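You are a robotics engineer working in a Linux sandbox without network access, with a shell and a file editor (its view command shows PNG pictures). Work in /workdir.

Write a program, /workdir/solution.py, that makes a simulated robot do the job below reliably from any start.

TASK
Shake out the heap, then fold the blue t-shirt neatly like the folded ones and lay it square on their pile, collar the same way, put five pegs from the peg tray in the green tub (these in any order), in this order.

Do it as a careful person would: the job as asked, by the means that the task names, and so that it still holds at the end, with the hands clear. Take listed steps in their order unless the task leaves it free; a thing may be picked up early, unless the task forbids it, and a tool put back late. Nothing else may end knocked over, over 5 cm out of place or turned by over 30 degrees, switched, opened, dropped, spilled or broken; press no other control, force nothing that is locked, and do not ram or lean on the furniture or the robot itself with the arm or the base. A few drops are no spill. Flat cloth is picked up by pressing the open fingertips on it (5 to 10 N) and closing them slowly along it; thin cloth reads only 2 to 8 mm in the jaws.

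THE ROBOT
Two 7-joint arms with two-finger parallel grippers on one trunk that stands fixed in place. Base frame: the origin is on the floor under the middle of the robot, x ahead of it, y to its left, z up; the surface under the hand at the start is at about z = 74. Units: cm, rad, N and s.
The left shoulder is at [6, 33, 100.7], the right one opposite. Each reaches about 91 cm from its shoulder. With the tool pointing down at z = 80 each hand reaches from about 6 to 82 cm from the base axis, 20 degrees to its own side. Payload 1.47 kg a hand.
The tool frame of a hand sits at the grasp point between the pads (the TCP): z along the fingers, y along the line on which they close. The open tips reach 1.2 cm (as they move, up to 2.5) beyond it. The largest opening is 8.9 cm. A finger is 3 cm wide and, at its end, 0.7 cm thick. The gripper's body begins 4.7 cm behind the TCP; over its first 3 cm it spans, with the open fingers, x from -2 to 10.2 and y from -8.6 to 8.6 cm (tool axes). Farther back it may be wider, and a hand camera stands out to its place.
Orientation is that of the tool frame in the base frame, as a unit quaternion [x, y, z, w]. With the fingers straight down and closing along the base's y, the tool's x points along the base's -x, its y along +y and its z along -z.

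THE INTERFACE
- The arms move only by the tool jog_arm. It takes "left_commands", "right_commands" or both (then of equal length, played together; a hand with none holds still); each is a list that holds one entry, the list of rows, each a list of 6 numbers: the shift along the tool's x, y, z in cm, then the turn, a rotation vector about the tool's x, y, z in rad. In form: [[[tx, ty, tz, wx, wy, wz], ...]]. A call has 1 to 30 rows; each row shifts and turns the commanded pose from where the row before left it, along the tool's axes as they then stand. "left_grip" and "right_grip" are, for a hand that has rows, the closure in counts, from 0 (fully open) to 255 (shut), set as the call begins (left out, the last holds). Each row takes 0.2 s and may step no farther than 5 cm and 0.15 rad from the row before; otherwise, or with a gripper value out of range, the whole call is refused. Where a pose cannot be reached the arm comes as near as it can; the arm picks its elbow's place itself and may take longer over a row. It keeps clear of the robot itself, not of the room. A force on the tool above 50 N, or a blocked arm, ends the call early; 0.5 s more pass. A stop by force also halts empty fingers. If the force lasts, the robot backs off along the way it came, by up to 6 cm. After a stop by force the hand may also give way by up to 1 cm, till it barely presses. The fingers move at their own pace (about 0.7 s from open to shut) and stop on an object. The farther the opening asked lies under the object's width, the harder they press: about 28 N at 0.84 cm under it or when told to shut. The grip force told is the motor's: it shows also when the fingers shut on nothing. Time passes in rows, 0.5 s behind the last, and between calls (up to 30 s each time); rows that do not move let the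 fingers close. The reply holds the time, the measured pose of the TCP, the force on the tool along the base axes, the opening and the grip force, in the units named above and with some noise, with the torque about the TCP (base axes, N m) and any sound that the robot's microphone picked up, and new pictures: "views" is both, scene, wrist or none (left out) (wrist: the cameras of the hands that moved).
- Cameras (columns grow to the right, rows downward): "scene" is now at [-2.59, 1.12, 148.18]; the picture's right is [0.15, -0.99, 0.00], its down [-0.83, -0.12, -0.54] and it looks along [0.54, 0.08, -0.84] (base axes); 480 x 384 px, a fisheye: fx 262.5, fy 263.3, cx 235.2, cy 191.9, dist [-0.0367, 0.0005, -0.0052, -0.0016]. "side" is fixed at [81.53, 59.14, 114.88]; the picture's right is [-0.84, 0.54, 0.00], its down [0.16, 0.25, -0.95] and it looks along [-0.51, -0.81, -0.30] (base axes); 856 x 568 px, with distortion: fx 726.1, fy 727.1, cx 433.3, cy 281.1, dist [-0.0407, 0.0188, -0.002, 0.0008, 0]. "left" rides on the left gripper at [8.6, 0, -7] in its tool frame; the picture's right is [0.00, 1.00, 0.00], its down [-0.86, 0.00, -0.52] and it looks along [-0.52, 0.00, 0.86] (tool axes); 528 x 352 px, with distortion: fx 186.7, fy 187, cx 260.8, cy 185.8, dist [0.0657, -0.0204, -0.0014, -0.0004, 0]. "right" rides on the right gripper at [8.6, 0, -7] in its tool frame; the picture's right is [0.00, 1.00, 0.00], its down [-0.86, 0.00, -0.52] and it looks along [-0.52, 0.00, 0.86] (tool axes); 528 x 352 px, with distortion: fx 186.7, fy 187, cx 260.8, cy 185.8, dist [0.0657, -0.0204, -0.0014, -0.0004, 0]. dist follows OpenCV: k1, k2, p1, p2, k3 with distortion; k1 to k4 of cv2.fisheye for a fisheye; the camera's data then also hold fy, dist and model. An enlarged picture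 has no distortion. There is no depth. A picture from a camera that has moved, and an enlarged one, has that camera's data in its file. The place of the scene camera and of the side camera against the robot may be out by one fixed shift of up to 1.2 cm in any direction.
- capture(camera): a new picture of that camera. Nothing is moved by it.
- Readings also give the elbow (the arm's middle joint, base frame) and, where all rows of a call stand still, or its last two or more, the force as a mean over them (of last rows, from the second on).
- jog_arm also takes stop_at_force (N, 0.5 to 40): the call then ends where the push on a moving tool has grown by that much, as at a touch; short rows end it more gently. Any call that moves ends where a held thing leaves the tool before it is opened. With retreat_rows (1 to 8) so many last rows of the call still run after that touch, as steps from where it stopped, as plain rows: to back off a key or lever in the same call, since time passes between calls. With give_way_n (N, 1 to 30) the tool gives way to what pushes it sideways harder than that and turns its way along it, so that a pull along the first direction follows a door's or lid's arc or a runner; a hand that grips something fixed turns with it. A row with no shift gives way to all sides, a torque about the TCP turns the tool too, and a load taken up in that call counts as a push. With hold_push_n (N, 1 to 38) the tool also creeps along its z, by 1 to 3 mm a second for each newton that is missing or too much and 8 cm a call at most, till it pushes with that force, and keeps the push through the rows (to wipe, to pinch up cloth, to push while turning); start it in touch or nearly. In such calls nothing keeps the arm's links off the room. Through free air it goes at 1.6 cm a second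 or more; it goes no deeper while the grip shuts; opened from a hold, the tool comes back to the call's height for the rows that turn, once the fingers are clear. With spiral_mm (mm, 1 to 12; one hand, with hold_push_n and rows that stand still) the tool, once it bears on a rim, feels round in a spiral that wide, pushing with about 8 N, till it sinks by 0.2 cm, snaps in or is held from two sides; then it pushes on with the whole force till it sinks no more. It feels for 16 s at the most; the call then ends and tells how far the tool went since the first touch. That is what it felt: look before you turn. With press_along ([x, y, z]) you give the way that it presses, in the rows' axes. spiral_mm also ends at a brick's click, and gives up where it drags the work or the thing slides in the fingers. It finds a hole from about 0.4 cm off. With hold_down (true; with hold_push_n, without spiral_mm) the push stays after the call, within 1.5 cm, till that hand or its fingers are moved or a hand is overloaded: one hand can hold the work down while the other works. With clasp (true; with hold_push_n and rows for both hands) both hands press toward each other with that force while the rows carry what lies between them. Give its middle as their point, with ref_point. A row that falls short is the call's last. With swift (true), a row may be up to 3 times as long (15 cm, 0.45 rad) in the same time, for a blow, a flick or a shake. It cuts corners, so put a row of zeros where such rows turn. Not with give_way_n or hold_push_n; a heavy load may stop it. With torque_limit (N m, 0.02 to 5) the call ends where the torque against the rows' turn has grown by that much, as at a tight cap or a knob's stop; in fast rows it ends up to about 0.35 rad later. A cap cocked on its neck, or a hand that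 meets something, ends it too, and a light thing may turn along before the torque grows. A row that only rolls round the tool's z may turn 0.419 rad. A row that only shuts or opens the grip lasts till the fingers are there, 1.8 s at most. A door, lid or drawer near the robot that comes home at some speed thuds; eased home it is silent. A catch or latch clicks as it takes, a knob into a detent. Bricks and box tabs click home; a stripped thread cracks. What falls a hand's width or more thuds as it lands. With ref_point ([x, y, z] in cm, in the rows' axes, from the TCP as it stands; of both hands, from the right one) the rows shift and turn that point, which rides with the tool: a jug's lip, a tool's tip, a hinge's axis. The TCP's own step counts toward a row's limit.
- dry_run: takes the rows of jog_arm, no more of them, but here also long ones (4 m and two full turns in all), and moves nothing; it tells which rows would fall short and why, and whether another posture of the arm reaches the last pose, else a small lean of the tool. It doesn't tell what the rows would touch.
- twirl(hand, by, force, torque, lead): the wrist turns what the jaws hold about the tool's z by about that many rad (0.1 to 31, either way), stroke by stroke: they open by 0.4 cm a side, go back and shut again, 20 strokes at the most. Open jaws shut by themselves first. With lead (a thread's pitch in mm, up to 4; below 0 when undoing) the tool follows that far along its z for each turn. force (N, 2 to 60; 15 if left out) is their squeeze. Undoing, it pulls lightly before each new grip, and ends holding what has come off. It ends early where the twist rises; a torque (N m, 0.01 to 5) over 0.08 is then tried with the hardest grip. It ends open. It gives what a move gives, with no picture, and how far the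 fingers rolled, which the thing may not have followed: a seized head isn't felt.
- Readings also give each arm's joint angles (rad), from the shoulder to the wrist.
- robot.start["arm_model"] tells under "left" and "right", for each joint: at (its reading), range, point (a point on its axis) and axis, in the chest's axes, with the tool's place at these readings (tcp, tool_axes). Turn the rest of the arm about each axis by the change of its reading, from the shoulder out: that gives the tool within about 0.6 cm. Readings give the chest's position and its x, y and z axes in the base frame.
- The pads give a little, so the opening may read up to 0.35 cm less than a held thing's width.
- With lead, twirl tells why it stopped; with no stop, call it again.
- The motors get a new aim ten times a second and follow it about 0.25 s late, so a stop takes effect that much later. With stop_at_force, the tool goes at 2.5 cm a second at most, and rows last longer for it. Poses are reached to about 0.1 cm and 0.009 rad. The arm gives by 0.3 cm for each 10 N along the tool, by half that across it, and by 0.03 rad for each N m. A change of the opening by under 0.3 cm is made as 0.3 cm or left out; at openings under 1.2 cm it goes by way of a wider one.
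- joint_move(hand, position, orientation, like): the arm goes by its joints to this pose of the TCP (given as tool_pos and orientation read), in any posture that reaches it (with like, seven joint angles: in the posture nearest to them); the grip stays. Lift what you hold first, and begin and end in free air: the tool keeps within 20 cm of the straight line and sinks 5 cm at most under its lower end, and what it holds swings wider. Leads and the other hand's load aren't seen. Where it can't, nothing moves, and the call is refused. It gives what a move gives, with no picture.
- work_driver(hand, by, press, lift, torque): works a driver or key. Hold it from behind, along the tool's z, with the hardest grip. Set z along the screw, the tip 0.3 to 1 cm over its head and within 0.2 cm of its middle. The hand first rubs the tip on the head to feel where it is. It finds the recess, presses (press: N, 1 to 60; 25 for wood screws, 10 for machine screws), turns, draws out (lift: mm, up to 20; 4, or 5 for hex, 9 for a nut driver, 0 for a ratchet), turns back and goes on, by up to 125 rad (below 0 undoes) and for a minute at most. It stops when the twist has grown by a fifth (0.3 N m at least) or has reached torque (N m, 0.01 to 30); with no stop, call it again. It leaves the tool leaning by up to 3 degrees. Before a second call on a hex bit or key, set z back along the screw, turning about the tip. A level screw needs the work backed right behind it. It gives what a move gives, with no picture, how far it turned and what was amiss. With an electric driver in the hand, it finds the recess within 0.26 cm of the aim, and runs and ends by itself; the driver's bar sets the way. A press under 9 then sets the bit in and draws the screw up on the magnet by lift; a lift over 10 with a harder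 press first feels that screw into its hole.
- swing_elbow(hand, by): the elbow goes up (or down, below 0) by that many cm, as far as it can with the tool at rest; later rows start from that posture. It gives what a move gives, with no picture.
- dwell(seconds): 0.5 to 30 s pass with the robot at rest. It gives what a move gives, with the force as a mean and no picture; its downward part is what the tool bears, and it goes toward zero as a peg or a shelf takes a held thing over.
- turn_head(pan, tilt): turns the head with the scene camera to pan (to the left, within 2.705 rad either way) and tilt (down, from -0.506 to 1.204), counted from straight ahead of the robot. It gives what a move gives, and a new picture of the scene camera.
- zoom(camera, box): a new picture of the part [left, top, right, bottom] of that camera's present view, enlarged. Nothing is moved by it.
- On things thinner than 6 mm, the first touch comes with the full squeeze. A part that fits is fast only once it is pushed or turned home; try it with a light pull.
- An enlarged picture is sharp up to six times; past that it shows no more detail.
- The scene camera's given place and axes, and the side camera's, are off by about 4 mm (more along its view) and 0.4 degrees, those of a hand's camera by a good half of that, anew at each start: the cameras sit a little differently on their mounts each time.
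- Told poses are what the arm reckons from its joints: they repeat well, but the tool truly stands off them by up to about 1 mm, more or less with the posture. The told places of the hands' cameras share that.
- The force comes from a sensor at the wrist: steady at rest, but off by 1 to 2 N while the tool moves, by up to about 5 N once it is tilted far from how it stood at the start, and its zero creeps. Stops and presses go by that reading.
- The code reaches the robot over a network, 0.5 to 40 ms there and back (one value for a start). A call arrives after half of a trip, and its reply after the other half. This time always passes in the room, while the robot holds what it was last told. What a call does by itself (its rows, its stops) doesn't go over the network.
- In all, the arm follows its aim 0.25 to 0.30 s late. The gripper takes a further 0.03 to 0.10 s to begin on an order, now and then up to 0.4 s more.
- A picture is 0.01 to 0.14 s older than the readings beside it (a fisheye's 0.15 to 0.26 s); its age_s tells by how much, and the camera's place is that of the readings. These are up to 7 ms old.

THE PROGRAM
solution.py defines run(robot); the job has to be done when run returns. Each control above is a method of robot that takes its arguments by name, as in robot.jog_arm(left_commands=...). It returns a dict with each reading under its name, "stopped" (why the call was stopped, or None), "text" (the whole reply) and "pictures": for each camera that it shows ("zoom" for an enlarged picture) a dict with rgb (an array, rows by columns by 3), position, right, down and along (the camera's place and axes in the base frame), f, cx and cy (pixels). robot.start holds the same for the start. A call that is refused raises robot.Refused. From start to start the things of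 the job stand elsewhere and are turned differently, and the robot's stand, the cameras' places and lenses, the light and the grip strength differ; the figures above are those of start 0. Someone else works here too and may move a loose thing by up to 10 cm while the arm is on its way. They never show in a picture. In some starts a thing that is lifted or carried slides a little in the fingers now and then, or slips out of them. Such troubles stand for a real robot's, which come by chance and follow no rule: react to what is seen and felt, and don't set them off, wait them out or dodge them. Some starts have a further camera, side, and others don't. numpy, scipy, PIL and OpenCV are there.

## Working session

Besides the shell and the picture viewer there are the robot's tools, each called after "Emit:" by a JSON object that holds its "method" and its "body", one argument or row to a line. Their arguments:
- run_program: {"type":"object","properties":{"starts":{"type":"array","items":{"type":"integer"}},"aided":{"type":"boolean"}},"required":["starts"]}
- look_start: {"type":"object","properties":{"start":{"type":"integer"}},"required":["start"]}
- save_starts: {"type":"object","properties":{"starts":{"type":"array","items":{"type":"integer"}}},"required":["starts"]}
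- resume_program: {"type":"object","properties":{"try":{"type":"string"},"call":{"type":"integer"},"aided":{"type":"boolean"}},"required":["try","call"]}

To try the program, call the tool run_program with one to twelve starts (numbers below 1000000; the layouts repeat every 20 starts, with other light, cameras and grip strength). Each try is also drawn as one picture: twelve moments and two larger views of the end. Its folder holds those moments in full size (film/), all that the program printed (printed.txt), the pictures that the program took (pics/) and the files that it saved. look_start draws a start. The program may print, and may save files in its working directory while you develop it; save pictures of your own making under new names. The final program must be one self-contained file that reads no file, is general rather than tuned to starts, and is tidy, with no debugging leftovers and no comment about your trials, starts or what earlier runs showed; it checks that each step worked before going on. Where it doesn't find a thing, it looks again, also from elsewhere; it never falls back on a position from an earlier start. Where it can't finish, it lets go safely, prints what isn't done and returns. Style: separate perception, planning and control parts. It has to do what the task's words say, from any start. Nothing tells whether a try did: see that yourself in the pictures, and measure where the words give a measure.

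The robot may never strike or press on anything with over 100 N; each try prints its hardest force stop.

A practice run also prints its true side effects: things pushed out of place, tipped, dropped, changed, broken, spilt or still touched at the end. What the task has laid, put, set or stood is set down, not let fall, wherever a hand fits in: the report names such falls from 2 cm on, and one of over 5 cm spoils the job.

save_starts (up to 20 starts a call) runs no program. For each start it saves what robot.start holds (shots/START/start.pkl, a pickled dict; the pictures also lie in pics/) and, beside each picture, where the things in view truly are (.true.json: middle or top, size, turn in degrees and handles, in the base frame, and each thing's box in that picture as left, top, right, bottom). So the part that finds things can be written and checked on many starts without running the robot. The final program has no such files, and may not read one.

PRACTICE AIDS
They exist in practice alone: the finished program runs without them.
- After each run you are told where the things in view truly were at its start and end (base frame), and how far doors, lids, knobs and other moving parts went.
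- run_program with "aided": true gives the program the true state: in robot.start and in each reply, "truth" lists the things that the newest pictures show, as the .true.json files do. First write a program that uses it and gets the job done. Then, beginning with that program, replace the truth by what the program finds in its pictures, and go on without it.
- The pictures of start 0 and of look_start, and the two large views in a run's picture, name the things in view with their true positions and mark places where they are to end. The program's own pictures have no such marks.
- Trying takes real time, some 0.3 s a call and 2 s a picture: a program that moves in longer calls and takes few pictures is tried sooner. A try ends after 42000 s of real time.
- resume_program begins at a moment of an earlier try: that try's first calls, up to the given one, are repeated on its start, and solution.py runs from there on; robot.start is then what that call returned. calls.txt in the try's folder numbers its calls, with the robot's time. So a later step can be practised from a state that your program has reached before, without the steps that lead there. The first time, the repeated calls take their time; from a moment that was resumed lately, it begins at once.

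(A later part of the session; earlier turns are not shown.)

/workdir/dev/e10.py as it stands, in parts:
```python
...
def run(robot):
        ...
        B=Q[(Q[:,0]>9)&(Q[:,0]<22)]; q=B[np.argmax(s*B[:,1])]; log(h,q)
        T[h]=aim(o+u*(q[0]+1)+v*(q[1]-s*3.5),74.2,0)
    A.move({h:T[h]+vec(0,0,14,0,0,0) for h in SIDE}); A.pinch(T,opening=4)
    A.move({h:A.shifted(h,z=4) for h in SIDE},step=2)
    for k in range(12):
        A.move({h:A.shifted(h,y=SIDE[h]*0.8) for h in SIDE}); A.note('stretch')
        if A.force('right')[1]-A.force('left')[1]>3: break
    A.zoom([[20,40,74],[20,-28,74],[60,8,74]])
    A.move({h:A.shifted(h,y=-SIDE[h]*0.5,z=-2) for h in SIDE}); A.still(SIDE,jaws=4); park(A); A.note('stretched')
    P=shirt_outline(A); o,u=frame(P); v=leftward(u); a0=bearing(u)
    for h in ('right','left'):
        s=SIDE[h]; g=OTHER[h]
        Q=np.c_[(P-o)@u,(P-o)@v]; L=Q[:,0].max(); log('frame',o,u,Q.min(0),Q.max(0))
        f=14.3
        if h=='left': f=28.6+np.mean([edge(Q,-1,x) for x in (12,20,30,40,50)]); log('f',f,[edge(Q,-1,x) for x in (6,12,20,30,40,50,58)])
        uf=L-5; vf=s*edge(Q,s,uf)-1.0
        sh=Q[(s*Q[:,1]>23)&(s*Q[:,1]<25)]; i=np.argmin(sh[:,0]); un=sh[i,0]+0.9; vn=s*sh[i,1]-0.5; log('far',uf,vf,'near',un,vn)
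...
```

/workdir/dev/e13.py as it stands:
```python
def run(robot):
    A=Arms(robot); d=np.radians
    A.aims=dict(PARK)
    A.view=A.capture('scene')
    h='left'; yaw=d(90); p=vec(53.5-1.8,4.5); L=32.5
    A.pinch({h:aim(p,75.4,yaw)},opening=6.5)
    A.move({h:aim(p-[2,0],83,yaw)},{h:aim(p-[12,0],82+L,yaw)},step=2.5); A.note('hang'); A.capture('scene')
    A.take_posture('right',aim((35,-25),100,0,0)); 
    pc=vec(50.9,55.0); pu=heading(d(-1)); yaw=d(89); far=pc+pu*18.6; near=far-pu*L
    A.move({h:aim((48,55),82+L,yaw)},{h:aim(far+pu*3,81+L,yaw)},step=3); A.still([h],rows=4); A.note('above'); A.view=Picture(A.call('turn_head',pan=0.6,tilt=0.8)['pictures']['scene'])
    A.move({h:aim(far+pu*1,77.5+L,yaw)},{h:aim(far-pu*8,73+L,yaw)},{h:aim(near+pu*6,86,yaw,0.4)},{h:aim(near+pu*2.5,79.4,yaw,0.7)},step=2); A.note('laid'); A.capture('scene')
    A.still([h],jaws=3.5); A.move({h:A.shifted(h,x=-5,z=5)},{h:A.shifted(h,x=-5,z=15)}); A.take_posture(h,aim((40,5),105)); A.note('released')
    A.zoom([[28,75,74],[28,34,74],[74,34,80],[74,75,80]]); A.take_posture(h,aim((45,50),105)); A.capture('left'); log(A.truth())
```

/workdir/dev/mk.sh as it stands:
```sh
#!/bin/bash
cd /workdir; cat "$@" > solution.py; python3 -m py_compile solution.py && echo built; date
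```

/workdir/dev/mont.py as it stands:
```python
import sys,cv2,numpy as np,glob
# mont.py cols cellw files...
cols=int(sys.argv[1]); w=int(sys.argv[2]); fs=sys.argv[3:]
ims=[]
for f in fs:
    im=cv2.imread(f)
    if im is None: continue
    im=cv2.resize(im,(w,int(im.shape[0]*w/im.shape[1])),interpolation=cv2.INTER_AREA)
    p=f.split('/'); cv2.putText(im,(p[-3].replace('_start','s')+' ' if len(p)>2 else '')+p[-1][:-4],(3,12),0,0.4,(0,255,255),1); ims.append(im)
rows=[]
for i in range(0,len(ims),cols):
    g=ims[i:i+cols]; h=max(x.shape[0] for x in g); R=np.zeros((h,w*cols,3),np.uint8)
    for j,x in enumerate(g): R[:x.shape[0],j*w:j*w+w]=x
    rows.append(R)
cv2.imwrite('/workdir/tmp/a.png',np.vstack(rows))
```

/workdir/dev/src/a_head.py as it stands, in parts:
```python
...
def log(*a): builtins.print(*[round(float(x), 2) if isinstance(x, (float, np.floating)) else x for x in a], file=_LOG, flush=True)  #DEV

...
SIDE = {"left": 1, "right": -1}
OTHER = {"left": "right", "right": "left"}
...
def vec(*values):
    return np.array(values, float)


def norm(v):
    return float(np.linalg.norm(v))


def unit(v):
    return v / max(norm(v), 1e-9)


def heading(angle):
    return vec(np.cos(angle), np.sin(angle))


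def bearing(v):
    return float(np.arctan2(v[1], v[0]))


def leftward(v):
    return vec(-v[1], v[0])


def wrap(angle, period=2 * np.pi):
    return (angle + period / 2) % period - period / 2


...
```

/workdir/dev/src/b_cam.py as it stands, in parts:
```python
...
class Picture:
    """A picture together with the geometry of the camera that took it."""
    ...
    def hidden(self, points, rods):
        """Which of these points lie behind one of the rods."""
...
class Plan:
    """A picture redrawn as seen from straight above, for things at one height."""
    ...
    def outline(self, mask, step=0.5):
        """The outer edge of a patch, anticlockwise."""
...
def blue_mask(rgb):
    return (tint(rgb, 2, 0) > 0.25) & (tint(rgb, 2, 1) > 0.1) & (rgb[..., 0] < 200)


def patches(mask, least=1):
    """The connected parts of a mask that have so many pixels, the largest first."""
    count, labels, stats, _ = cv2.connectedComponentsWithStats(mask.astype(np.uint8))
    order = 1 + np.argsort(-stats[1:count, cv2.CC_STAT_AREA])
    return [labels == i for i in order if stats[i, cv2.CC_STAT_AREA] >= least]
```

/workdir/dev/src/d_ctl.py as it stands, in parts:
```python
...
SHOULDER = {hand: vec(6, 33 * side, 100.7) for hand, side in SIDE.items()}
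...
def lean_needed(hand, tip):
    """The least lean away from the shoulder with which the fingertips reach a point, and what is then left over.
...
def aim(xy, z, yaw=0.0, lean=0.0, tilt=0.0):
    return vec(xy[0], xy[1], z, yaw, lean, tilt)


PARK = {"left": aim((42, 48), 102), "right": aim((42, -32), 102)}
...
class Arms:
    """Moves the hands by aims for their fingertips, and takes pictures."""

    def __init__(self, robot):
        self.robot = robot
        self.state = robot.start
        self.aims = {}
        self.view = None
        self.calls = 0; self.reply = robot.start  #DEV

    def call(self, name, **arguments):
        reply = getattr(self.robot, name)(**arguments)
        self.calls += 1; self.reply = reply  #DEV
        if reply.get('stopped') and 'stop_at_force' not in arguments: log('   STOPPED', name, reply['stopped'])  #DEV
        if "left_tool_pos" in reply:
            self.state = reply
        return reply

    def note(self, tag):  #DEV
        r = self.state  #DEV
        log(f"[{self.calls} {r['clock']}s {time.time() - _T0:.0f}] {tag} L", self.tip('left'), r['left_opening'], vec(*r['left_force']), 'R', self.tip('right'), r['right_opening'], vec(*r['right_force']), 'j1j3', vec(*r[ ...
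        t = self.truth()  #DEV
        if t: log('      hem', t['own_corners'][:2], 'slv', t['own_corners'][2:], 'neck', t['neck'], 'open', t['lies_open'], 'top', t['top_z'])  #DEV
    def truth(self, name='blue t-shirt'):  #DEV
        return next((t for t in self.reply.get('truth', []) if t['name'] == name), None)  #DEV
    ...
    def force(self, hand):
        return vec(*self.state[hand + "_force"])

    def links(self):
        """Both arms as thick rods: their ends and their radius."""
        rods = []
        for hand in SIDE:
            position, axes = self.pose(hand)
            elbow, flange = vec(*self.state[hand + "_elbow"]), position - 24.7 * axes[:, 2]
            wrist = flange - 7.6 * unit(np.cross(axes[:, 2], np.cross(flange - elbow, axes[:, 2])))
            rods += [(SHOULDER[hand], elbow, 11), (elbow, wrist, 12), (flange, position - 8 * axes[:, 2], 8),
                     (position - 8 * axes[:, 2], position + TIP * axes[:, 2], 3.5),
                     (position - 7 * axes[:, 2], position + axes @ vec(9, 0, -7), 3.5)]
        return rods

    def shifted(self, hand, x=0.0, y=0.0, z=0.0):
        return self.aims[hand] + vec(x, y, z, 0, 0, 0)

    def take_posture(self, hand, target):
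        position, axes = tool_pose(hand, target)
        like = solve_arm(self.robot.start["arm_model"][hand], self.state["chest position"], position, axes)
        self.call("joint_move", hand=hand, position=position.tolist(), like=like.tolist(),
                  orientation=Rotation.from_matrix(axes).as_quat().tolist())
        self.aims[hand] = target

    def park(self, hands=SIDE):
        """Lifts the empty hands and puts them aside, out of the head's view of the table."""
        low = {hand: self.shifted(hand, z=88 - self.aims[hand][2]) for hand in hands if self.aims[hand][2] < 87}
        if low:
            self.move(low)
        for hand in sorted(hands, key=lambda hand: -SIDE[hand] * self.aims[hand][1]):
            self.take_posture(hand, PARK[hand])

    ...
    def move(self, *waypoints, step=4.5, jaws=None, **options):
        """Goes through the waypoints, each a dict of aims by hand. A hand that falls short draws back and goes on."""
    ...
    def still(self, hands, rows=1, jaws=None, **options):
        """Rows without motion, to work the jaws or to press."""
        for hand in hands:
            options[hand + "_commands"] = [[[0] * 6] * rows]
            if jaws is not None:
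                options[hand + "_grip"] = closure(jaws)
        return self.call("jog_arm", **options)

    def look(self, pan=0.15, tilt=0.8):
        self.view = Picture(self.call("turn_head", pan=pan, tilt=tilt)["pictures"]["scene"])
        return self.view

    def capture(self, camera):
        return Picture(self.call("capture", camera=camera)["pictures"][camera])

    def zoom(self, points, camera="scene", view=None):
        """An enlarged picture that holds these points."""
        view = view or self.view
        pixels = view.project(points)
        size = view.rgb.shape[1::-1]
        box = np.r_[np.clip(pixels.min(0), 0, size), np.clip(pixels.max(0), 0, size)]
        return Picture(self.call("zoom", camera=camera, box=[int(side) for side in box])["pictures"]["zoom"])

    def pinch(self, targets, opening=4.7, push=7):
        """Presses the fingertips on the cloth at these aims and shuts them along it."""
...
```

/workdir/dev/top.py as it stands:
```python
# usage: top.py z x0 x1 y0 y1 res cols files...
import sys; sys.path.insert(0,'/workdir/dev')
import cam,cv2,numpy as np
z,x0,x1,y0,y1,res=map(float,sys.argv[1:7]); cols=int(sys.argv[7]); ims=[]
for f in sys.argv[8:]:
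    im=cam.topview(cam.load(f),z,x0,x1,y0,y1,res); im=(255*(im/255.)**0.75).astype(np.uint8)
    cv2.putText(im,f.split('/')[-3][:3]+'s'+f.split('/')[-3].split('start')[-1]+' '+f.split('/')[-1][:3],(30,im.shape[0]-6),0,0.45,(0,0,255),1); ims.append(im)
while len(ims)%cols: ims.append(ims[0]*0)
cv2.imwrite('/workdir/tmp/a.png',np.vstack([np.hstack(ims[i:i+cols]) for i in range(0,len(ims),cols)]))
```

```bash
cd /workdir; cat > dev/elib2.py <<'E'
d=np.radians
class Box:
    def __init__(self,centre,yaw,size): self.centre=vec(*centre[:2]); self.yaw=yaw; self.size=vec(*size[:2])
    def local(self,p): u=heading(self.yaw); return np.stack([(p-self.centre)@u,(p-self.centre)@leftward(u)],-1)
    def at(self,a,b): u=heading(self.yaw); return self.centre+u*a+leftward(u)*b
    def distance(self,p): return np.linalg.norm(np.maximum(np.abs(self.local(p))-self.size/2,0),axis=-1)
def true_box(A,name,size):
    t=A.truth(name); return Box(t['centre'],wrap(d(t['yaw']+90),np.pi),size)
def edges(A,z=74.6,hide=False,box=(12,100,-30,40)):
    pic=A.zoom([[20,box[3],74],[20,box[2],74],[95,(box[2]+box[3])/2,74]]); pl=Plan(pic,z,box); m=blue_mask(pl.rgb)
    m&=A.pile.distance(np.stack([pl.x,pl.y],-1)-[1.2,1.5])>0; m&=A.pile.distance(np.stack([pl.x,pl.y],-1))>0.8
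    if not hide: return pl.outline(patches(m)[0])
    P=np.vstack([pl.outline(k) for k in patches(m,400)])
    return P[~pic.hidden(np.c_[P,np.full(len(P),z)],A.links())]
class Spread:
    def __init__(s,P,u,fix=False):
        s.P=P; H=np.sort(cv2.convexHull(P.astype(np.float32),returnPoints=False)[:,0]); best=None
        for i,j in zip(H,np.roll(H,-1)):
            e=P[j]-P[i]; L=norm(e); n=leftward(e/L)
            if 10<L<18 and n@u>0.85 and (best is None or (P[i]+P[j])@u<best[0]): best=((P[i]+P[j])@u,(P[i]+P[j])/2)
        s.o=best[1]; s.set(u)
        if not fix:
            L=s.Q[:,0].max(); mid=np.mean([(s.side(1,a)-s.side(-1,a))/2 for a in L-vec(6,9,12,15)]); s.set(unit(s.at(L-10,mid)-s.o))
        s.L=np.median(s.Q[(np.abs(s.Q[:,1])<4)&(s.Q[:,0]>20),0])
    def set(s,u): s.u=u; s.v=leftward(u); s.yaw=bearing(u); s.Q=s.local(s.P)
    def local(s,p): return np.stack([(p-s.o)@s.u,(p-s.o)@s.v],-1)
    def at(s,a,b): return s.o+s.u*a+s.v*b
    def side(s,k,a):
        m=np.abs(s.Q[:,0]-a)<1; return float(np.max(k*s.Q[m,1])) if m.any() else 0.
    def profile(s,at): return [(a,round(s.side(1,a),1),round(s.side(-1,a),1)) for a in at]
def normals(P,k=6): t=np.roll(P,-k,0)-np.roll(P,k,0); t/=np.linalg.norm(t,axis=1,keepdims=True); return np.c_[-t[:,1],t[:,0]]
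def shoulder(A,S,k,vmax,hand=None):
    N=normals(S.P); out=S.P-N*1.6
    ok=(S.Q[:,0]<22)&(k*S.Q[:,1]<vmax)&(np.min([b.distance(out) for b in A.boxes],0)>1.6)&(out[:,0]>A.edge+0.5)
    if hand: ok&=np.linalg.norm(S.P-SHOULDER[hand][:2],axis=1)<80
    i=np.argmax(np.where(ok,k*S.Q[:,1]-0.25*S.Q[:,0],-99)); return S.P[i],N[i]
def across(n,near=0.): return near+wrap(bearing(n)-np.pi/2-near,np.pi)
def tension(A,axis): return (A.force('right')-A.force('left'))[:2]@axis
def stretch(A,S,pull):
    T={}; share={}
    for h,k in SIDE.items():
        p,n=shoulder(A,S,k,40); T[h]=aim(p+n*0.8,74.2,across(n)); share[h]=1+max(0,32-np.max(k*S.Q[:,1])); log(h,S.local(p),np.degrees(T[h][3]),share[h])
    A.pinch(T,opening=3.6)
    A.move({h:A.shifted(h,*(-S.u*pull/2),z=3.5) for h in SIDE},step=2); t0=tension(A,S.v)
    for i in range(14):
        A.move({h:A.shifted(h,*(S.v*k*1.5*share[h]/sum(share.values())-S.u*(i<2)*pull/4)) for h,k in SIDE.items()}); log('  tension',tension(A,S.v),t0)
        if tension(A,S.v)>1.8 and i>0: break
    A.note('taut')
    A.move({h:A.shifted(h,z=-1.5) for h in SIDE}); A.still(SIDE,jaws=2.2); A.move({h:A.shifted(h,*(S.v*k*1.5),z=2) for h,k in SIDE.items()}); A.park(); A.note('stretched')
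def side_fold(A,S,h,f):
    k=SIDE[h]; g=OTHER[h]; W=lambda a,b:S.at(a,k*b)
    uf=S.L-3.5; vf=S.side(k,uf-1)-0.6
    p,n=shoulder(A,S,k,28,g); un,vn=S.local(p+n*0.6)*[1,k]; ang=across(n,S.yaw+k*-0.8*-1*-1)-S.yaw; ang=wrap(ang,np.pi); log('far',uf,vf,'near',un,vn,np.degrees(ang))
    A.pinch({g:aim(W(un,vn),74.2,S.yaw+ang,0.65),h:aim(W(uf,vf),74.2,S.yaw)},opening=3.6)
    rf=vf-1.8-f; rn=vn-1.8*np.cos(ang)-f; more={h:-2.,g:-2.}
    def at(t,hgt): return {h:aim(W(uf+0.4,f+rf*t-(t<-0.9)*more[h]),74.7+hgt*rf+1.0*(t<0),S.yaw),g:aim(W(un,f+rn*t-(t<-0.9)*more[g]),75+hgt*rn+1.0*(t<0),S.yaw+ang*t,0.65)}
    A.move(at(0.8,0.4),at(0,0.9),at(-0.5,0.5),at(-1,0.12),step=2.2); A.note('folded')
    for i in range(3):
        E=S.local(edges(A,75,True))*[1,k]; E=E[E[:,1]>10]
        prof=np.array([(x,np.max(E[np.abs(E[:,0]-x)<1,1])) for x in np.arange(7,S.L-4,3.) if (np.abs(E[:,0]-x)<1).any()])
        log('profile',[tuple(np.round(p,1).tolist()) for p in prof])
        wn=np.exp(-((prof[:,0]-15)/14)**2); wf=np.exp(-((prof[:,0]-52)/14)**2); e={g:wn@(prof[:,1]-f)/(wn.sum()+0.3),h:wf@(prof[:,1]-f)/(wf.sum()+0.3)}; log('err',e)
        if max(e.values())<0.5 or i==2: break
        for x in e: more[x]+=np.clip(1.7*e[x],-0.5,5)
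        A.move(at(-1,0.06),step=1.5)
    A.move(at(-1,0.0),step=1.5)
    A.still(SIDE,jaws=2.0); A.move({x:A.shifted(x,*(-k*S.v*2.5),z=0.3) for x in SIDE},step=1.5); A.park(); A.note('side '+h)
def cross_fold(A,S,f):
    up=S.L-1.2; vv={h:k*(S.side(k,S.L-4)-1.0) for h,k in SIDE.items()}
    yaw={h:np.clip(S.yaw-k*d(45),*(bearing(S.at(up,vv[h])-SHOULDER[h][:2])+vec(-0.4,0.4))) for h,k in SIDE.items()}
    T={h:aim(S.at(up,vv[h]),74.2,yaw[h]) for h in SIDE}; log(vv,yaw,[lean_needed(h,T[h][:3]) for h in SIDE])
    A.pinch(T,opening=4.4)
    R=up-1.5-f-0.7
    def at(t,hgt): return {h:aim(S.at(f+R*t,vv[h]-k*0.6),74.5+hgt*R+2*(t<0),S.yaw-k*d(90)+(yaw[h]-S.yaw+k*d(90))*t*(1 if t>0 else 0.6)) for h,k in SIDE.items()}
    A.move(at(0.9,0.25),at(0,0.9),step=2.5); A.note('apex'); A.zoom([[20,40,74],[20,-28,74],[95,8,74],[60,8,110]])
    A.move(at(-0.7,0.35),at(-1,0.0),step=2.2); A.note('folded')
    A.still(SIDE,jaws=2.5); A.move({x:A.shifted(x,*(-S.u*2.5),z=0.3) for x in SIDE},step=1.5); A.park(); A.note('crossed')
def slide_tray(A,tray,to):
    g=lambda c,z:aim(c-leftward(heading(tray.yaw))*16.8,z,tray.yaw,0,0.25)
    A.take_posture('left',g(tray.centre,89)); A.move({'left':g(tray.centre,77.5)},jaws={'left':2.3}); A.move({'left':g(tray.centre,74.55)},step=2,stop_at_force=5)
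    A.still(['left'],jaws=0); A.note('rim'); A.move({'left':g(to,74.55)},step=1.5); A.note('slid')
    A.still(['left'],jaws=2.3); A.park(['left'])
def carry(A,S,pile):
    L=S.L; vv={h:k*(S.side(k,L-4)-2.0) for h,k in SIDE.items()}; ue={h:np.max(S.Q[np.abs(S.Q[:,1]-vv[h])<1.5,0]) for h in SIDE}; log(vv,ue)
    A.pinch({h:aim(S.at(ue[h]-1.2,vv[h]),74.6,S.yaw+k*d(90)) for h,k in SIDE.items()},opening=6)
    um=np.mean(list(ue.values()))
    up=lambda back,z:{h:aim(S.at(um-back+(ue[h]-um)*(back<5),vv[h]),z,S.yaw+k*d(90)) for h,k in SIDE.items()}
    A.move(up(2.5,81),up(14,82+L),step=2.5); A.note('hang'); A.capture('scene')
    top=78.4; far=pile.size[0]/2
    on=lambda a,z,lean=0:{h:aim(pile.at(a,vv[h]),z,pile.yaw+k*d(90),lean) for h,k in SIDE.items()}
    A.move(on(far+1,top+L+3),step=3); A.still(SIDE,rows=3); A.note('above'); A.view=Picture(A.call('turn_head',pan=0.45,tilt=0.8)['pictures']['scene'])
    A.move(on(far,top+L-2.5),on(far-7,top+L-6.5),step=2); A.note('touch'); A.capture('scene')
    A.move(on(far-L+5,top+8,0.4),on(far-L+1.0,top+1.5,0.7),step=2); A.note('laid'); A.capture('scene')
    A.still(SIDE,jaws=3.5); A.move({h:A.shifted(h,x=-4,z=4) for h in SIDE}); A.park(['right']); A.move({'left':A.shifted('left',z=12)}); A.take_posture('left',aim((35,75),110)) if 0 else A.take_posture('left',aim((30,0),100))
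    A.note('released'); c=pile.centre; A.zoom([[c[0]+a,c[1]+b,78] for a in (-23,23) for b in (-20,20)]); log(A.truth())
def setup(A):
    A.view=A.capture('scene'); A.edge=25
    A.pile=Box((50.1,54.3),d(2),(37.2,28.6)); A.tray=Box((50.5,54.4),d(2),(39,34))
    A.boxes=[A.tray,Box((38.9,-30.1),d(-15),(15,21)),Box((57.7,-32.7),d(-4),(12,15))]
E
cat > dev/e15.py <<'E'
def run(robot):
    A=Arms(robot); yc=8
    A.aims={h:aim((86,yc+SIDE[h]*22.7),77,-SIDE[h]*d(45),0.3) for h in SIDE}
    setup(A)
    A.move({h:aim((89,7+SIDE[h]*22.5),75.4,-SIDE[h]*d(45),0.3) for h in SIDE},step=1.5)
    A.still(SIDE,jaws=2.5); A.move({h:A.shifted(h,x=0.5,z=2) for h in SIDE}); A.park(); A.note('laid')
    S=Spread(edges(A),vec(1,0))
    for i in range(2):
        log(S.o,S.u,S.L,S.profile((2,4,6,8,12,16,20,30,40,50,60)))
        stretch(A,S,max(0,S.o[0]-(A.edge-4))); S=Spread(edges(A),S.u)
        if min(S.side(k,6) for k in (1,-1))>19 and min(np.max(k*S.Q[:,1]) for k in (1,-1))>29: break
    for h in ('right','left'):
        log(S.o,S.u,S.L,S.profile((2,4,6,8,12,16,20,30,40,50,60)))
        side_fold(A,S,h,14.3); S=Spread(edges(A),S.u,True)
    log(S.o,S.u,S.L,S.profile((2,4,6,8,12,16,20,30,40,50,60)))
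    cross_fold(A,S,37.2); S=Spread(edges(A,75.2),S.u,True)
    log(S.o,S.u,S.L,S.profile((2,4,6,8,12,16,20,25,30,34)))
E
dev/mk.sh dev/src/a_head.py dev/src/b_cam.py dev/src/d_ctl.py dev/elib2.py dev/e15.py; sed -i 's/(SHOULDER\[hand\], elbow, 11), (elbow, wrist, 12), (flange, position - 8 \* axes\[:, 2\], 8)/(SHOULDER[hand], elbow, 8), (elbow, wrist, 8), (flange, position - 8 * axes[:, 2], 6)/' dev/src/d_ctl.py; dev/mk.sh dev/src/a_head.py dev/src/b_cam.py dev/src/d_ctl.py dev/elib2.py dev/e15.py
```

```text
built
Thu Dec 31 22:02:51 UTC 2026
built
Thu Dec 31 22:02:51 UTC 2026
```

Emit:
{"method": "resume_program", "body": {
  "try": "013_start13",
  "call": 70,
  "aided": true
}}

```text
start 13: the program ran to its end; ended at 271 s after 73 calls; force stops 0; side effects: none; picture: runs/021_start13/film.png
truly, at the start (base frame, cm): blue t-shirt middle [54.7, 9.7, 78.4], its own corners (two of the hem, then the upper outer ends) [[45.2, 8.8, 74.5], [55.7, 11.5, 74.2], [46.7, -3.0, 75.1], [47.7, 15.7, 74.1]], the middle of its top edge [65.6, 6.5, 74.5], 12% lying open; peg middle [40.9, -22.3, 75.3], turned 77.0 degrees; tub top [57.7, -32.7, 74.4], turned -94.0 degrees; peg middle [38.1, -29.9, 75.3], turned 78.0 degrees; peg middle [37.7, -38.0, 75.3], turned 80.0 degrees; peg middle [37.9, -34.0, 75.3], turned 71.0 degrees; peg middle [40.7, -26.4, 75.3], turned 70.0 degrees; peg tray middle [38.9, -30.1, 74.6], turned 75.0 degrees; green tub middle [57.7, -32.7, 77.0], turned -94.0 degrees
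truly, at the end (base frame, cm): blue t-shirt middle [41.8, 4.2, 75.1], its own corners (two of the hem, then the upper outer ends) [[34.5, -4.3, 77.8], [33.0, 11.4, 75.4], [38.0, 9.3, 76.3], [31.6, -0.9, 76.7]], the middle of its top edge [25.6, 2.6, 69.7], 30% lying open; peg middle [41.1, -22.4, 75.3], turned 77.0 degrees; tub top [57.7, -32.7, 74.4], turned -94.0 degrees; peg middle [38.2, -29.9, 75.3], turned 78.0 degrees; peg middle [37.7, -38.1, 75.3], turned 80.0 degrees; peg middle [38.0, -34.0, 75.3], turned 71.0 degrees; peg middle [40.8, -26.5, 75.3], turned 70.0 degrees; folded t-shirt middle [50.1, 54.3, 77.4], turned -88.0 degrees; peg tray middle [39.0, -30.1, 74.6], turned 75.0 degrees; folded t-shirt middle [51.2, 54.8, 75.4], turned -88.0 degrees; linen tray middle [50.5, 54.4, 74.6], turned -88.0 degrees; green tub middle [57.7, -32.7, 77.0], turned -94.0 degrees
```

```bash
cd /workdir; grep -v '^      hem\|tension' runs/021_start13/log.txt | cut -c1-260; python3 dev/top.py 74.8 14 96 -26 44 0.2 4 $(ls runs/021_start13/pics/*zoom.png)
```

```text
[7 157.5s 105] laid L [ 42.  48. 102.] 2.59 [ 0.  -0.1 -0.1] R [ 42.  -32.  102.1] 2.64 [-0.1  0.   0. ] j1j3 [-0.1 -0.2] [0. 0.]
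[24.3  3.4] [1. 0.] 67.71 [(2, 13.3, 10.6), (4, 18.5, 12.5), (6, 22.5, 14.6), (8, 25.4, 18.6), (12, 29.8, 24.1), (16, 34.6, 24.3), (20, 33.7, 23.5), (30, 23.1, 22.2), (40, 23.2, 23.0), (50, 23.6, 23.2), (60, 23.0, 23.2)]
left [13.3 30.1] 52.04 1
right [  9.3 -19.5] -58.3 8.36
[12 164.8s 124] pressed L [37.1 33.5 74.1] 3.68 [ 0.1 -1.   7. ] R [ 35.4 -15.1  74.1] 3.68 [-0.3  0.7  5.7] j1j3 [-0.1  0.1] [-0.   0.6]
[13 166.9s 148] shut L [37.2 33.6 74.2] 0.24 [0.  0.9 6.9] R [ 35.5 -15.1  74.2] 0.24 [0.2 0.7 6.9] j1j3 [-0.1  0.1] [-0.   0.6]
[18 171.2s 202] taut L [33.6 34.  78.1] 0.24 [ 0.2 -0.7 -0.3] R [ 32.1 -20.7  78.1] 0.24 [ 0.   1.2 -0.3] j1j3 [-0.1  0.1] [0.  0.5]
[24 179.1s 231] stretched L [ 42.  48. 102.] 2.37 [ 0.1  0.2 -0.5] R [ 42.  -32.  102.1] 2.37 [-0.2  0.1 -0.1] j1j3 [-0.1 -0.2] [ 0. -0.]
[21.7  2.4] [1.  0.1] 66.2 [(2, 16.0, 15.6), (4, 21.1, 20.1), (6, 24.0, 23.6), (8, 26.8, 26.4), (12, 31.5, 29.7), (16, 35.1, 29.1), (20, 34.6, 27.3), (30, 23.4, 23.8), (40, 23.4, 23.6), (50, 23.5, 23.3), (60, 23.3, 23.6)]
far 62.7 23.35 near 8.68 25.36 -52.41
[29 187.6s 256] pressed L [ 32.4 -22.3  74.6] 3.84 [-0.9  1.1  3.9] R [ 86.2 -15.7  74.8] 3.68 [-1.9 -1.3  5.8] j1j3 [ 1.3 -0.3] [0.2 0.1]
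[30 189.8s 280] shut L [ 32.3 -22.6  75. ] 0.19 [-2.2 -0.6  6.8] R [ 86.3 -15.5  74.8] 0.29 [-1.2  0.2  7.1] j1j3 [ 1.3 -0.3] [0.2 0.1]
[31 196.1s 344] folded L [31.  -3.  76.9] 0.16 [ 0.3  0.1 -0.2] R [85.2 -1.6 75.8] 0.24 [-0.4 -0.9  1.8] j1j3 [ 1. -0.] [0.4 0. ]
profile [(7.0, 15.3), (10.0, 15.5), (13.0, 15.6), (16.0, 15.6), (19.0, 15.7), (22.0, 15.8), (25.0, 15.9), (28.0, 16.0), (31.0, 16.1), (34.0, 16.1), (37.0, 16.0), (40.0, 16.0), (43.0, 15.9), (58.0, 10.1)]
err {'left': np.float64(1.3331265402719388), 'right': np.float64(-0.1311163524907007)}
profile [(7.0, 14.2), (10.0, 14.5), (13.0, 14.7), (16.0, 14.9), (19.0, 15.0), (22.0, 15.1), (25.0, 15.3), (28.0, 15.7), (31.0, 15.8), (34.0, 15.8), (37.0, 15.8), (40.0, 15.8), (43.0, 15.7), (46.0, 15.7), (58.0, 10.6)]
err {'left': np.float64(0.6354785943934), 'right': np.float64(0.235780856610991)}
profile [(7.0, 13.6), (10.0, 13.9), (13.0, 14.1), (16.0, 14.4), (19.0, 14.4), (22.0, 14.7), (25.0, 14.9), (28.0, 15.4), (31.0, 15.5), (34.0, 15.6), (37.0, 15.7), (40.0, 15.6), (43.0, 15.6), (46.0, 15.5), (58.0, 10.0)]
err {'left': np.float64(0.13547132299402526), 'right': np.float64(-0.03596398412947647)}
[42 208.8s 405] side right L [ 42.  48. 102.] 2.16 [ 0.1  0.3 -0.3] R [ 41.9 -32.  101.7] 2.16 [-0.4  0.2 -0.5] j1j3 [-0.1 -0.2] [0. 0.]
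[21.6  1.9] [1.  0.1] 65.55 [(2, 17.1, 12.2), (4, 21.7, 12.9), (6, 24.1, 13.4), (8, 26.9, 13.7), (12, 32.0, 14.0), (16, 35.4, 14.2), (20, 33.4, 14.3), (30, 22.7, 15.3), (40, 22.8, 15.5), (50, 22.8, 15.4), (60, 22.4, 15.4)]
far 62.05 21.85 near 9.91 27.38 54.25
[47 218.2s 429] pressed L [81.6 28.7 74.3] 3.68 [1.2 0.5 4.7] R [29.5 30.2 75.2] 3.68 [ 0.  -0.2  7.2] j1j3 [0.1 0. ] [ 1.3 -0.2]
[48 220.4s 449] shut L [81.6 28.5 74.3] 0.24 [-1.1 -0.9  7.3] R [29.4 30.1 75.1] 0.19 [-0.4 -1.   6.7] j1j3 [0.1 0. ] [ 1.3 -0.2]
[49 225.7s 499] folded L [82.9 17.7 75.5] 0.24 [-0.5  0.2  0. ] R [31.2  6.9 77.1] 0.19 [-0.5 -0.3  0.2] j1j3 [0.2 0. ] [1. 0.]
profile [(7.0, 14.2), (10.0, 14.2), (13.0, 14.2), (16.0, 14.4), (19.0, 14.2), (22.0, 14.2), (25.0, 14.4), (28.0, 14.4), (31.0, 14.4), (34.0, 14.5), (37.0, 14.6), (40.0, 14.7), (43.0, 14.8), (46.0, 15.0), (49.0, 15.3), (52.0, 15.6), (55.0, 15.7), (58.0, 15.7), 
err {'right': np.float64(-0.007297115476164404), 'left': np.float64(0.923767629408754)}
profile [(7.0, 14.2), (10.0, 14.2), (13.0, 14.2), (16.0, 14.3), (19.0, 14.2), (22.0, 14.2), (25.0, 14.3), (28.0, 14.4), (31.0, 14.4), (34.0, 14.4), (37.0, 14.5), (40.0, 14.5), (43.0, 14.5), (46.0, 14.5), (49.0, 14.6), (52.0, 14.7), (55.0, 14.8), (58.0, 14.8)]
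err {'right': np.float64(-0.030837614374798948), 'left': np.float64(0.3103855014424513)}
[58 237.9s 560] side left L [ 42.   47.9 102. ] 2.16 [ 0.1  0.2 -0.1] R [ 42. -32. 102.] 2.21 [-0.1  0.   0.3] j1j3 [-0.2 -0.2] [0. 0.]
[21.7  2.2] [1.  0.1] 65.24 [(2, 13.0, 12.2), (4, 13.8, 12.8), (6, 13.9, 13.3), (8, 14.1, 13.5), (12, 14.1, 13.9), (16, 14.2, 14.0), (20, 14.1, 14.1), (30, 14.3, 14.8), (40, 14.4, 14.9), (50, 14.5, 14.9), (60, 14.6, 14.9)]
{'left': 13.553104183743462, 'right': -13.9416342363477} {'left': np.float64(-0.552590675886543), 'right': np.float64(0.7180404218592132)} [(np.float64(0.35000000000000003), np.float64(7.63304963202409)), (np.float64(0.66), np.float64(2.3144329017111716))]
[63 247.1s 580] pressed L [84.5 21.  75. ] 4.35 [-0.5 -0.3  5.5] R [86.8 -6.2 75.7] 4.45 [-1.4  0.2  5.4] j1j3 [0.1 0.1] [0.2 0.1]
[64 253.7s 656] shut L [84.5 21.  74.8] 0.29 [-1.3 -1.   7.5] R [86.9 -6.2 75.3] 0.16 [-1.4  0.3  6.6] j1j3 [0.1 0.1] [0.3 0.1]
[65 258.3s 712] apex L [57.6 18.3 96.1] 0.29 [ 0.2  0.  -0.5] R [60.  -8.1 96.2] 0.13 [-0.2  0.2 -0.2] j1j3 [0.  0.3] [0.1 0.4]
[67 262.9s 777] folded L [33.2 16.2 76.4] 0.29 [0.1 0.4 0.3] R [ 35.4 -10.2  76.5] 0.08 [-0.1  0.2  0.2] j1j3 [0.2 0.4] [0.1 0.5]
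[72 271.1s 820] crossed L [ 42.   48.  101.9] 2.69 [ 0.3  0.2 -0.3] R [ 42. -32. 102.] 2.69 [0.  0.3 0. ] j1j3 [-0.2 -0.2] [0. 0.]
[21.7  1.2] [1.  0.1] 36.0 [(2, 14.2, 11.2), (4, 14.6, 11.9), (6, 14.6, 12.2), (8, 14.7, 12.5), (12, 15.7, 13.2), (16, 16.3, 14.6), (20, 16.7, 14.4), (25, 17.0, 14.4), (30, 16.8, 14.1), (34, 16.5, 14.1)]
```

View /workdir/tmp/a.png

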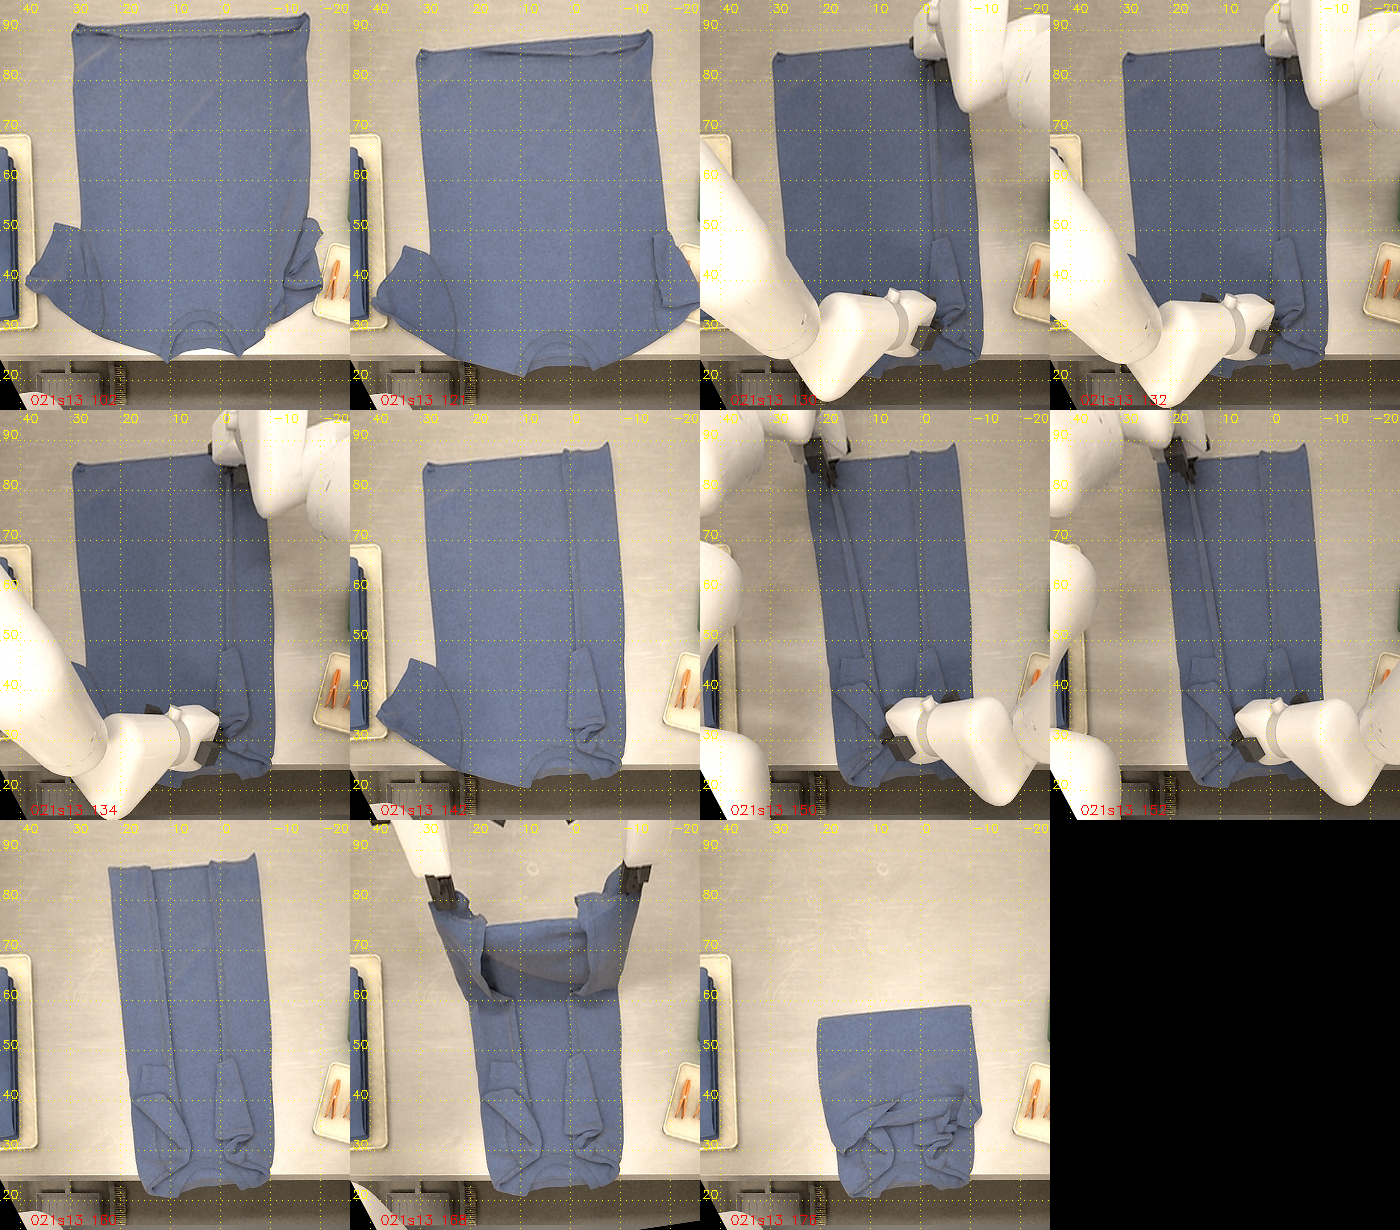

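```bash
cd /workdir
cat > dev/e16.py <<'E'
def run(robot):
    A=Arms(robot); A.aims=dict(PARK); setup(A)
    S=Spread(edges(A,75.2),unit(vec(1,0.09)),True)
    to=vec(44,42); slide_tray(A,A.tray,to)
    A.capture('scene'); A.pile=true_box(A,'folded t-shirt',(37.2,28.6)); log([t for t in A.reply['truth'] if 'fold' in t['name'] or 'linen' in t['name']])
    carry(A,S,A.pile)
E
dev/mk.sh dev/src/a_head.py dev/src/b_cam.py dev/src/d_ctl.py dev/elib2.py dev/e16.py; tail -2 runs/021_start13/calls.txt
```

```text
built
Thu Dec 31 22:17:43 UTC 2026
142 271.1 s joint_move
143 271.1 s zoom
```

Emit:
{"method": "resume_program", "body": {
  "try": "021_start13",
  "call": 142,
  "aided": true
}}

```text
start 13: the program ran to its end; ended at 329 s after 32 calls; force stops 0; side effects: ts linen was pushed out of place; picture: runs/022_start13/film.png
truly, at the start (base frame, cm): blue t-shirt middle [54.7, 9.7, 78.4], its own corners (two of the hem, then the upper outer ends) [[45.2, 8.8, 74.5], [55.7, 11.5, 74.2], [46.7, -3.0, 75.1], [47.7, 15.7, 74.1]], the middle of its top edge [65.6, 6.5, 74.5], 12% lying open; peg middle [40.9, -22.3, 75.3], turned 77.0 degrees; tub top [57.7, -32.7, 74.4], turned -94.0 degrees; peg middle [38.1, -29.9, 75.3], turned 78.0 degrees; peg middle [37.7, -38.0, 75.3], turned 80.0 degrees; peg middle [37.9, -34.0, 75.3], turned 71.0 degrees; peg middle [40.7, -26.4, 75.3], turned 70.0 degrees; peg tray middle [38.9, -30.1, 74.6], turned 75.0 degrees; green tub middle [57.7, -32.7, 77.0], turned -94.0 degrees
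truly, at the end (base frame, cm): blue t-shirt middle [41.2, 43.2, 79.4], its own corners (two of the hem, then the upper outer ends) [[49.1, 30.4, 79.6], [45.9, 63.2, 74.9], [51.1, 54.5, 78.5], [51.3, 37.2, 78.5]], the middle of its top edge [62.9, 41.9, 78.1], 37% lying open; peg middle [41.1, -22.4, 75.3], turned 77.0 degrees; tub top [57.7, -32.7, 74.4], turned -94.0 degrees; peg middle [38.2, -29.9, 75.3], turned 78.0 degrees; peg middle [37.7, -38.1, 75.3], turned 80.0 degrees; peg middle [38.0, -34.0, 75.3], turned 71.0 degrees; peg middle [40.8, -26.5, 75.3], turned 70.0 degrees; peg tray middle [39.0, -30.1, 74.6], turned 75.0 degrees; green tub middle [57.7, -32.7, 77.0], turned -94.0 degrees
```

```bash
cd /workdir; cat runs/022_start13/log.txt | cut -c1-300; ls runs/022_start13/pics/*.png; python3 dev/mont.py 3 520 $(ls runs/022_start13/pics/*.png | tail -6)
```

```text
[6 276.8s 918] rim L [51.1 37.7 74.6] 0.48 [0.4 2.7 1. ] R [ 42. -32. 102.] 2.69 [-0.2  0.1  0.1] j1j3 [-0.  0.] [0. 0.]
      hem [[34.5, -4.3, 77.8], [33.0, 11.4, 75.4]] slv [[38.0, 9.3, 76.3], [31.6, -0.9, 76.7]] neck [25.6, 2.6, 69.7] open 0.3 top 79.4
[7 279.4s 923] slid L [44.8 25.5 74.6] 0.51 [3.3 5.9 1.1] R [ 42. -32. 102.] 2.69 [-0.1  0.1  0.1] j1j3 [0.2 0.1] [0. 0.]
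      hem [[34.5, -4.3, 77.8], [33.0, 11.4, 75.4]] slv [[38.0, 9.3, 76.3], [31.6, -0.9, 76.7]] neck [25.6, 2.6, 69.7] open 0.3 top 79.4
[{'name': 'folded t-shirt', 'centre': [44.1, 42.1, 77.4], 'size': [28.6, 37.2, 2.0], 'yaw': -89.0, 'tilt': 0, 'foot_top_z': [76.5, 78.4]}, {'name': 'folded t-shirt', 'centre': [45.3, 42.4, 75.4], 'size': [28.6, 37.2, 2.0], 'yaw': -89.0, 'tilt': 0, 'foot_top_z': [74.1, 76.7]}, {'name': 'linen tray', 
{'left': 15.051955764524621, 'right': -11.726690127478046} {'left': np.float64(35.861736396710135), 'right': np.float64(35.88038236692666)}
[15 293.7s 954] pressed L [55.  18.7 74.3] 6.08 [-0.7  0.9  5.8] R [57.4 -7.9 74.4] 6.11 [-0.6  0.4  4.9] j1j3 [0.1 0.2] [0.3 0.2]
      hem [[34.5, -4.3, 77.8], [33.0, 11.5, 75.4]] slv [[38.0, 9.4, 76.3], [31.6, -0.9, 76.7]] neck [25.6, 2.6, 69.7] open 0.3 top 79.4
[16 296.5s 998] shut L [55.1 18.6 74.7] 0.77 [ 0.7 -0.2  7.3] R [57.5 -7.7 74.8] 0.8 [0.1 1.2 7. ] j1j3 [0.1 0.2] [0.3 0.2]
      hem [[36.7, -4.7, 77.7], [34.9, 12.1, 75.4]] slv [[40.1, 9.6, 76.3], [33.7, -1.3, 76.8]] neck [24.8, 2.3, 71.8] open 0.3 top 79.2
[17 300.9s 1055] hang L [ 42.1  17.6 117.5] 0.72 [ 0.3 -0.1 -1.2] R [ 44.5  -9.  117.5] 0.77 [-0.2  0.7 -0.8] j1j3 [0.1 0.2] [0.3 0.3]
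      hem [[41.1, -7.4, 93.9], [39.1, 17.1, 93.5]] slv [[38.7, 10.7, 97.8], [40.3, -3.2, 90.6]] neck [44.3, 3.3, 81.4] open 0.08 top 120.6
[20 306.5s 1121] above L [ 63.3  57.4 117.3] 0.72 [ 0.1 -2.3 -0.5] R [ 63.9  30.9 117.2] 0.77 [-1.2  2.  -0.5] j1j3 [-0.2 -0.2] [0.7 0.2]
      hem [[65.3, 33.0, 93.7], [62.6, 59.8, 92.9]] slv [[61.6, 56.6, 90.7], [63.2, 36.8, 91.1]] neck [67.8, 42.0, 82.0] open 0.08 top 120.6
[22 309.9s 1159] touch L [ 55.5  57.4 107.9] 0.72 [ 0.  -1.9 -0.5] R [ 56.   30.5 108. ] 0.72 [-0.7  1.6 -0.4] j1j3 [-0.3 -0.2] [0.7 0.3]
      hem [[54.9, 32.3, 83.9], [53.5, 58.4, 83.4]] slv [[52.7, 54.1, 81.3], [53.2, 36.5, 81.4]] neck [64.9, 42.4, 74.3] open 0.13 top 111.6
[24 315.6s 1229] laid L [27.2 56.7 80.2] 0.72 [ 0.1 -1.7  2.1] R [27.9 30.1 80.2] 0.72 [-1.2  2.   1.4] j1j3 [-0.2 -1.2] [ 1.2 -0. ]
      hem [[49.0, 30.4, 79.7], [45.9, 63.2, 74.9]] slv [[51.1, 54.5, 78.5], [51.3, 37.2, 78.5]] neck [62.9, 41.9, 78.2] open 0.35 top 84.0
[31 329.4s 1272] released L [ 30.   -0.1 100. ] 3.52 [0.5 0.3 0.1] R [ 42.  -32.  101.9] 3.52 [-0.4  0.2  0.2] j1j3 [0.3 0.6] [0. 0.]
      hem [[49.1, 30.4, 79.6], [45.9, 63.2, 74.9]] slv [[51.1, 54.5, 78.5], [51.3, 37.2, 78.5]] neck [62.9, 41.9, 78.1] open 0.37 top 82.3
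{'name': 'blue t-shirt', 'centre': [41.2, 43.2, 79.4], 'corners': [[24.7, 29.1, 81.0], [60.9, 29.4, 79.6], [62.0, 55.5, 78.5], [25.9, 58.7, 79.0]], 'top_z': 82.3, 'own_corners': [[49.1, 30.4, 79.6], [45.9, 63.2, 74.9], [51.1, 54.5, 78.5], [51.3, 37.2, 78.5]], 'lies_open': 0.37, 'neck': [62.9, 41.9, 
runs/022_start13/pics/178_scene.png
runs/022_start13/pics/179_zoom.png
runs/022_start13/pics/188_scene.png
runs/022_start13/pics/196_scene.png
runs/022_start13/pics/199_scene.png
runs/022_start13/pics/201_scene.png
runs/022_start13/pics/203_scene.png
runs/022_start13/pics/210_zoom.png
```

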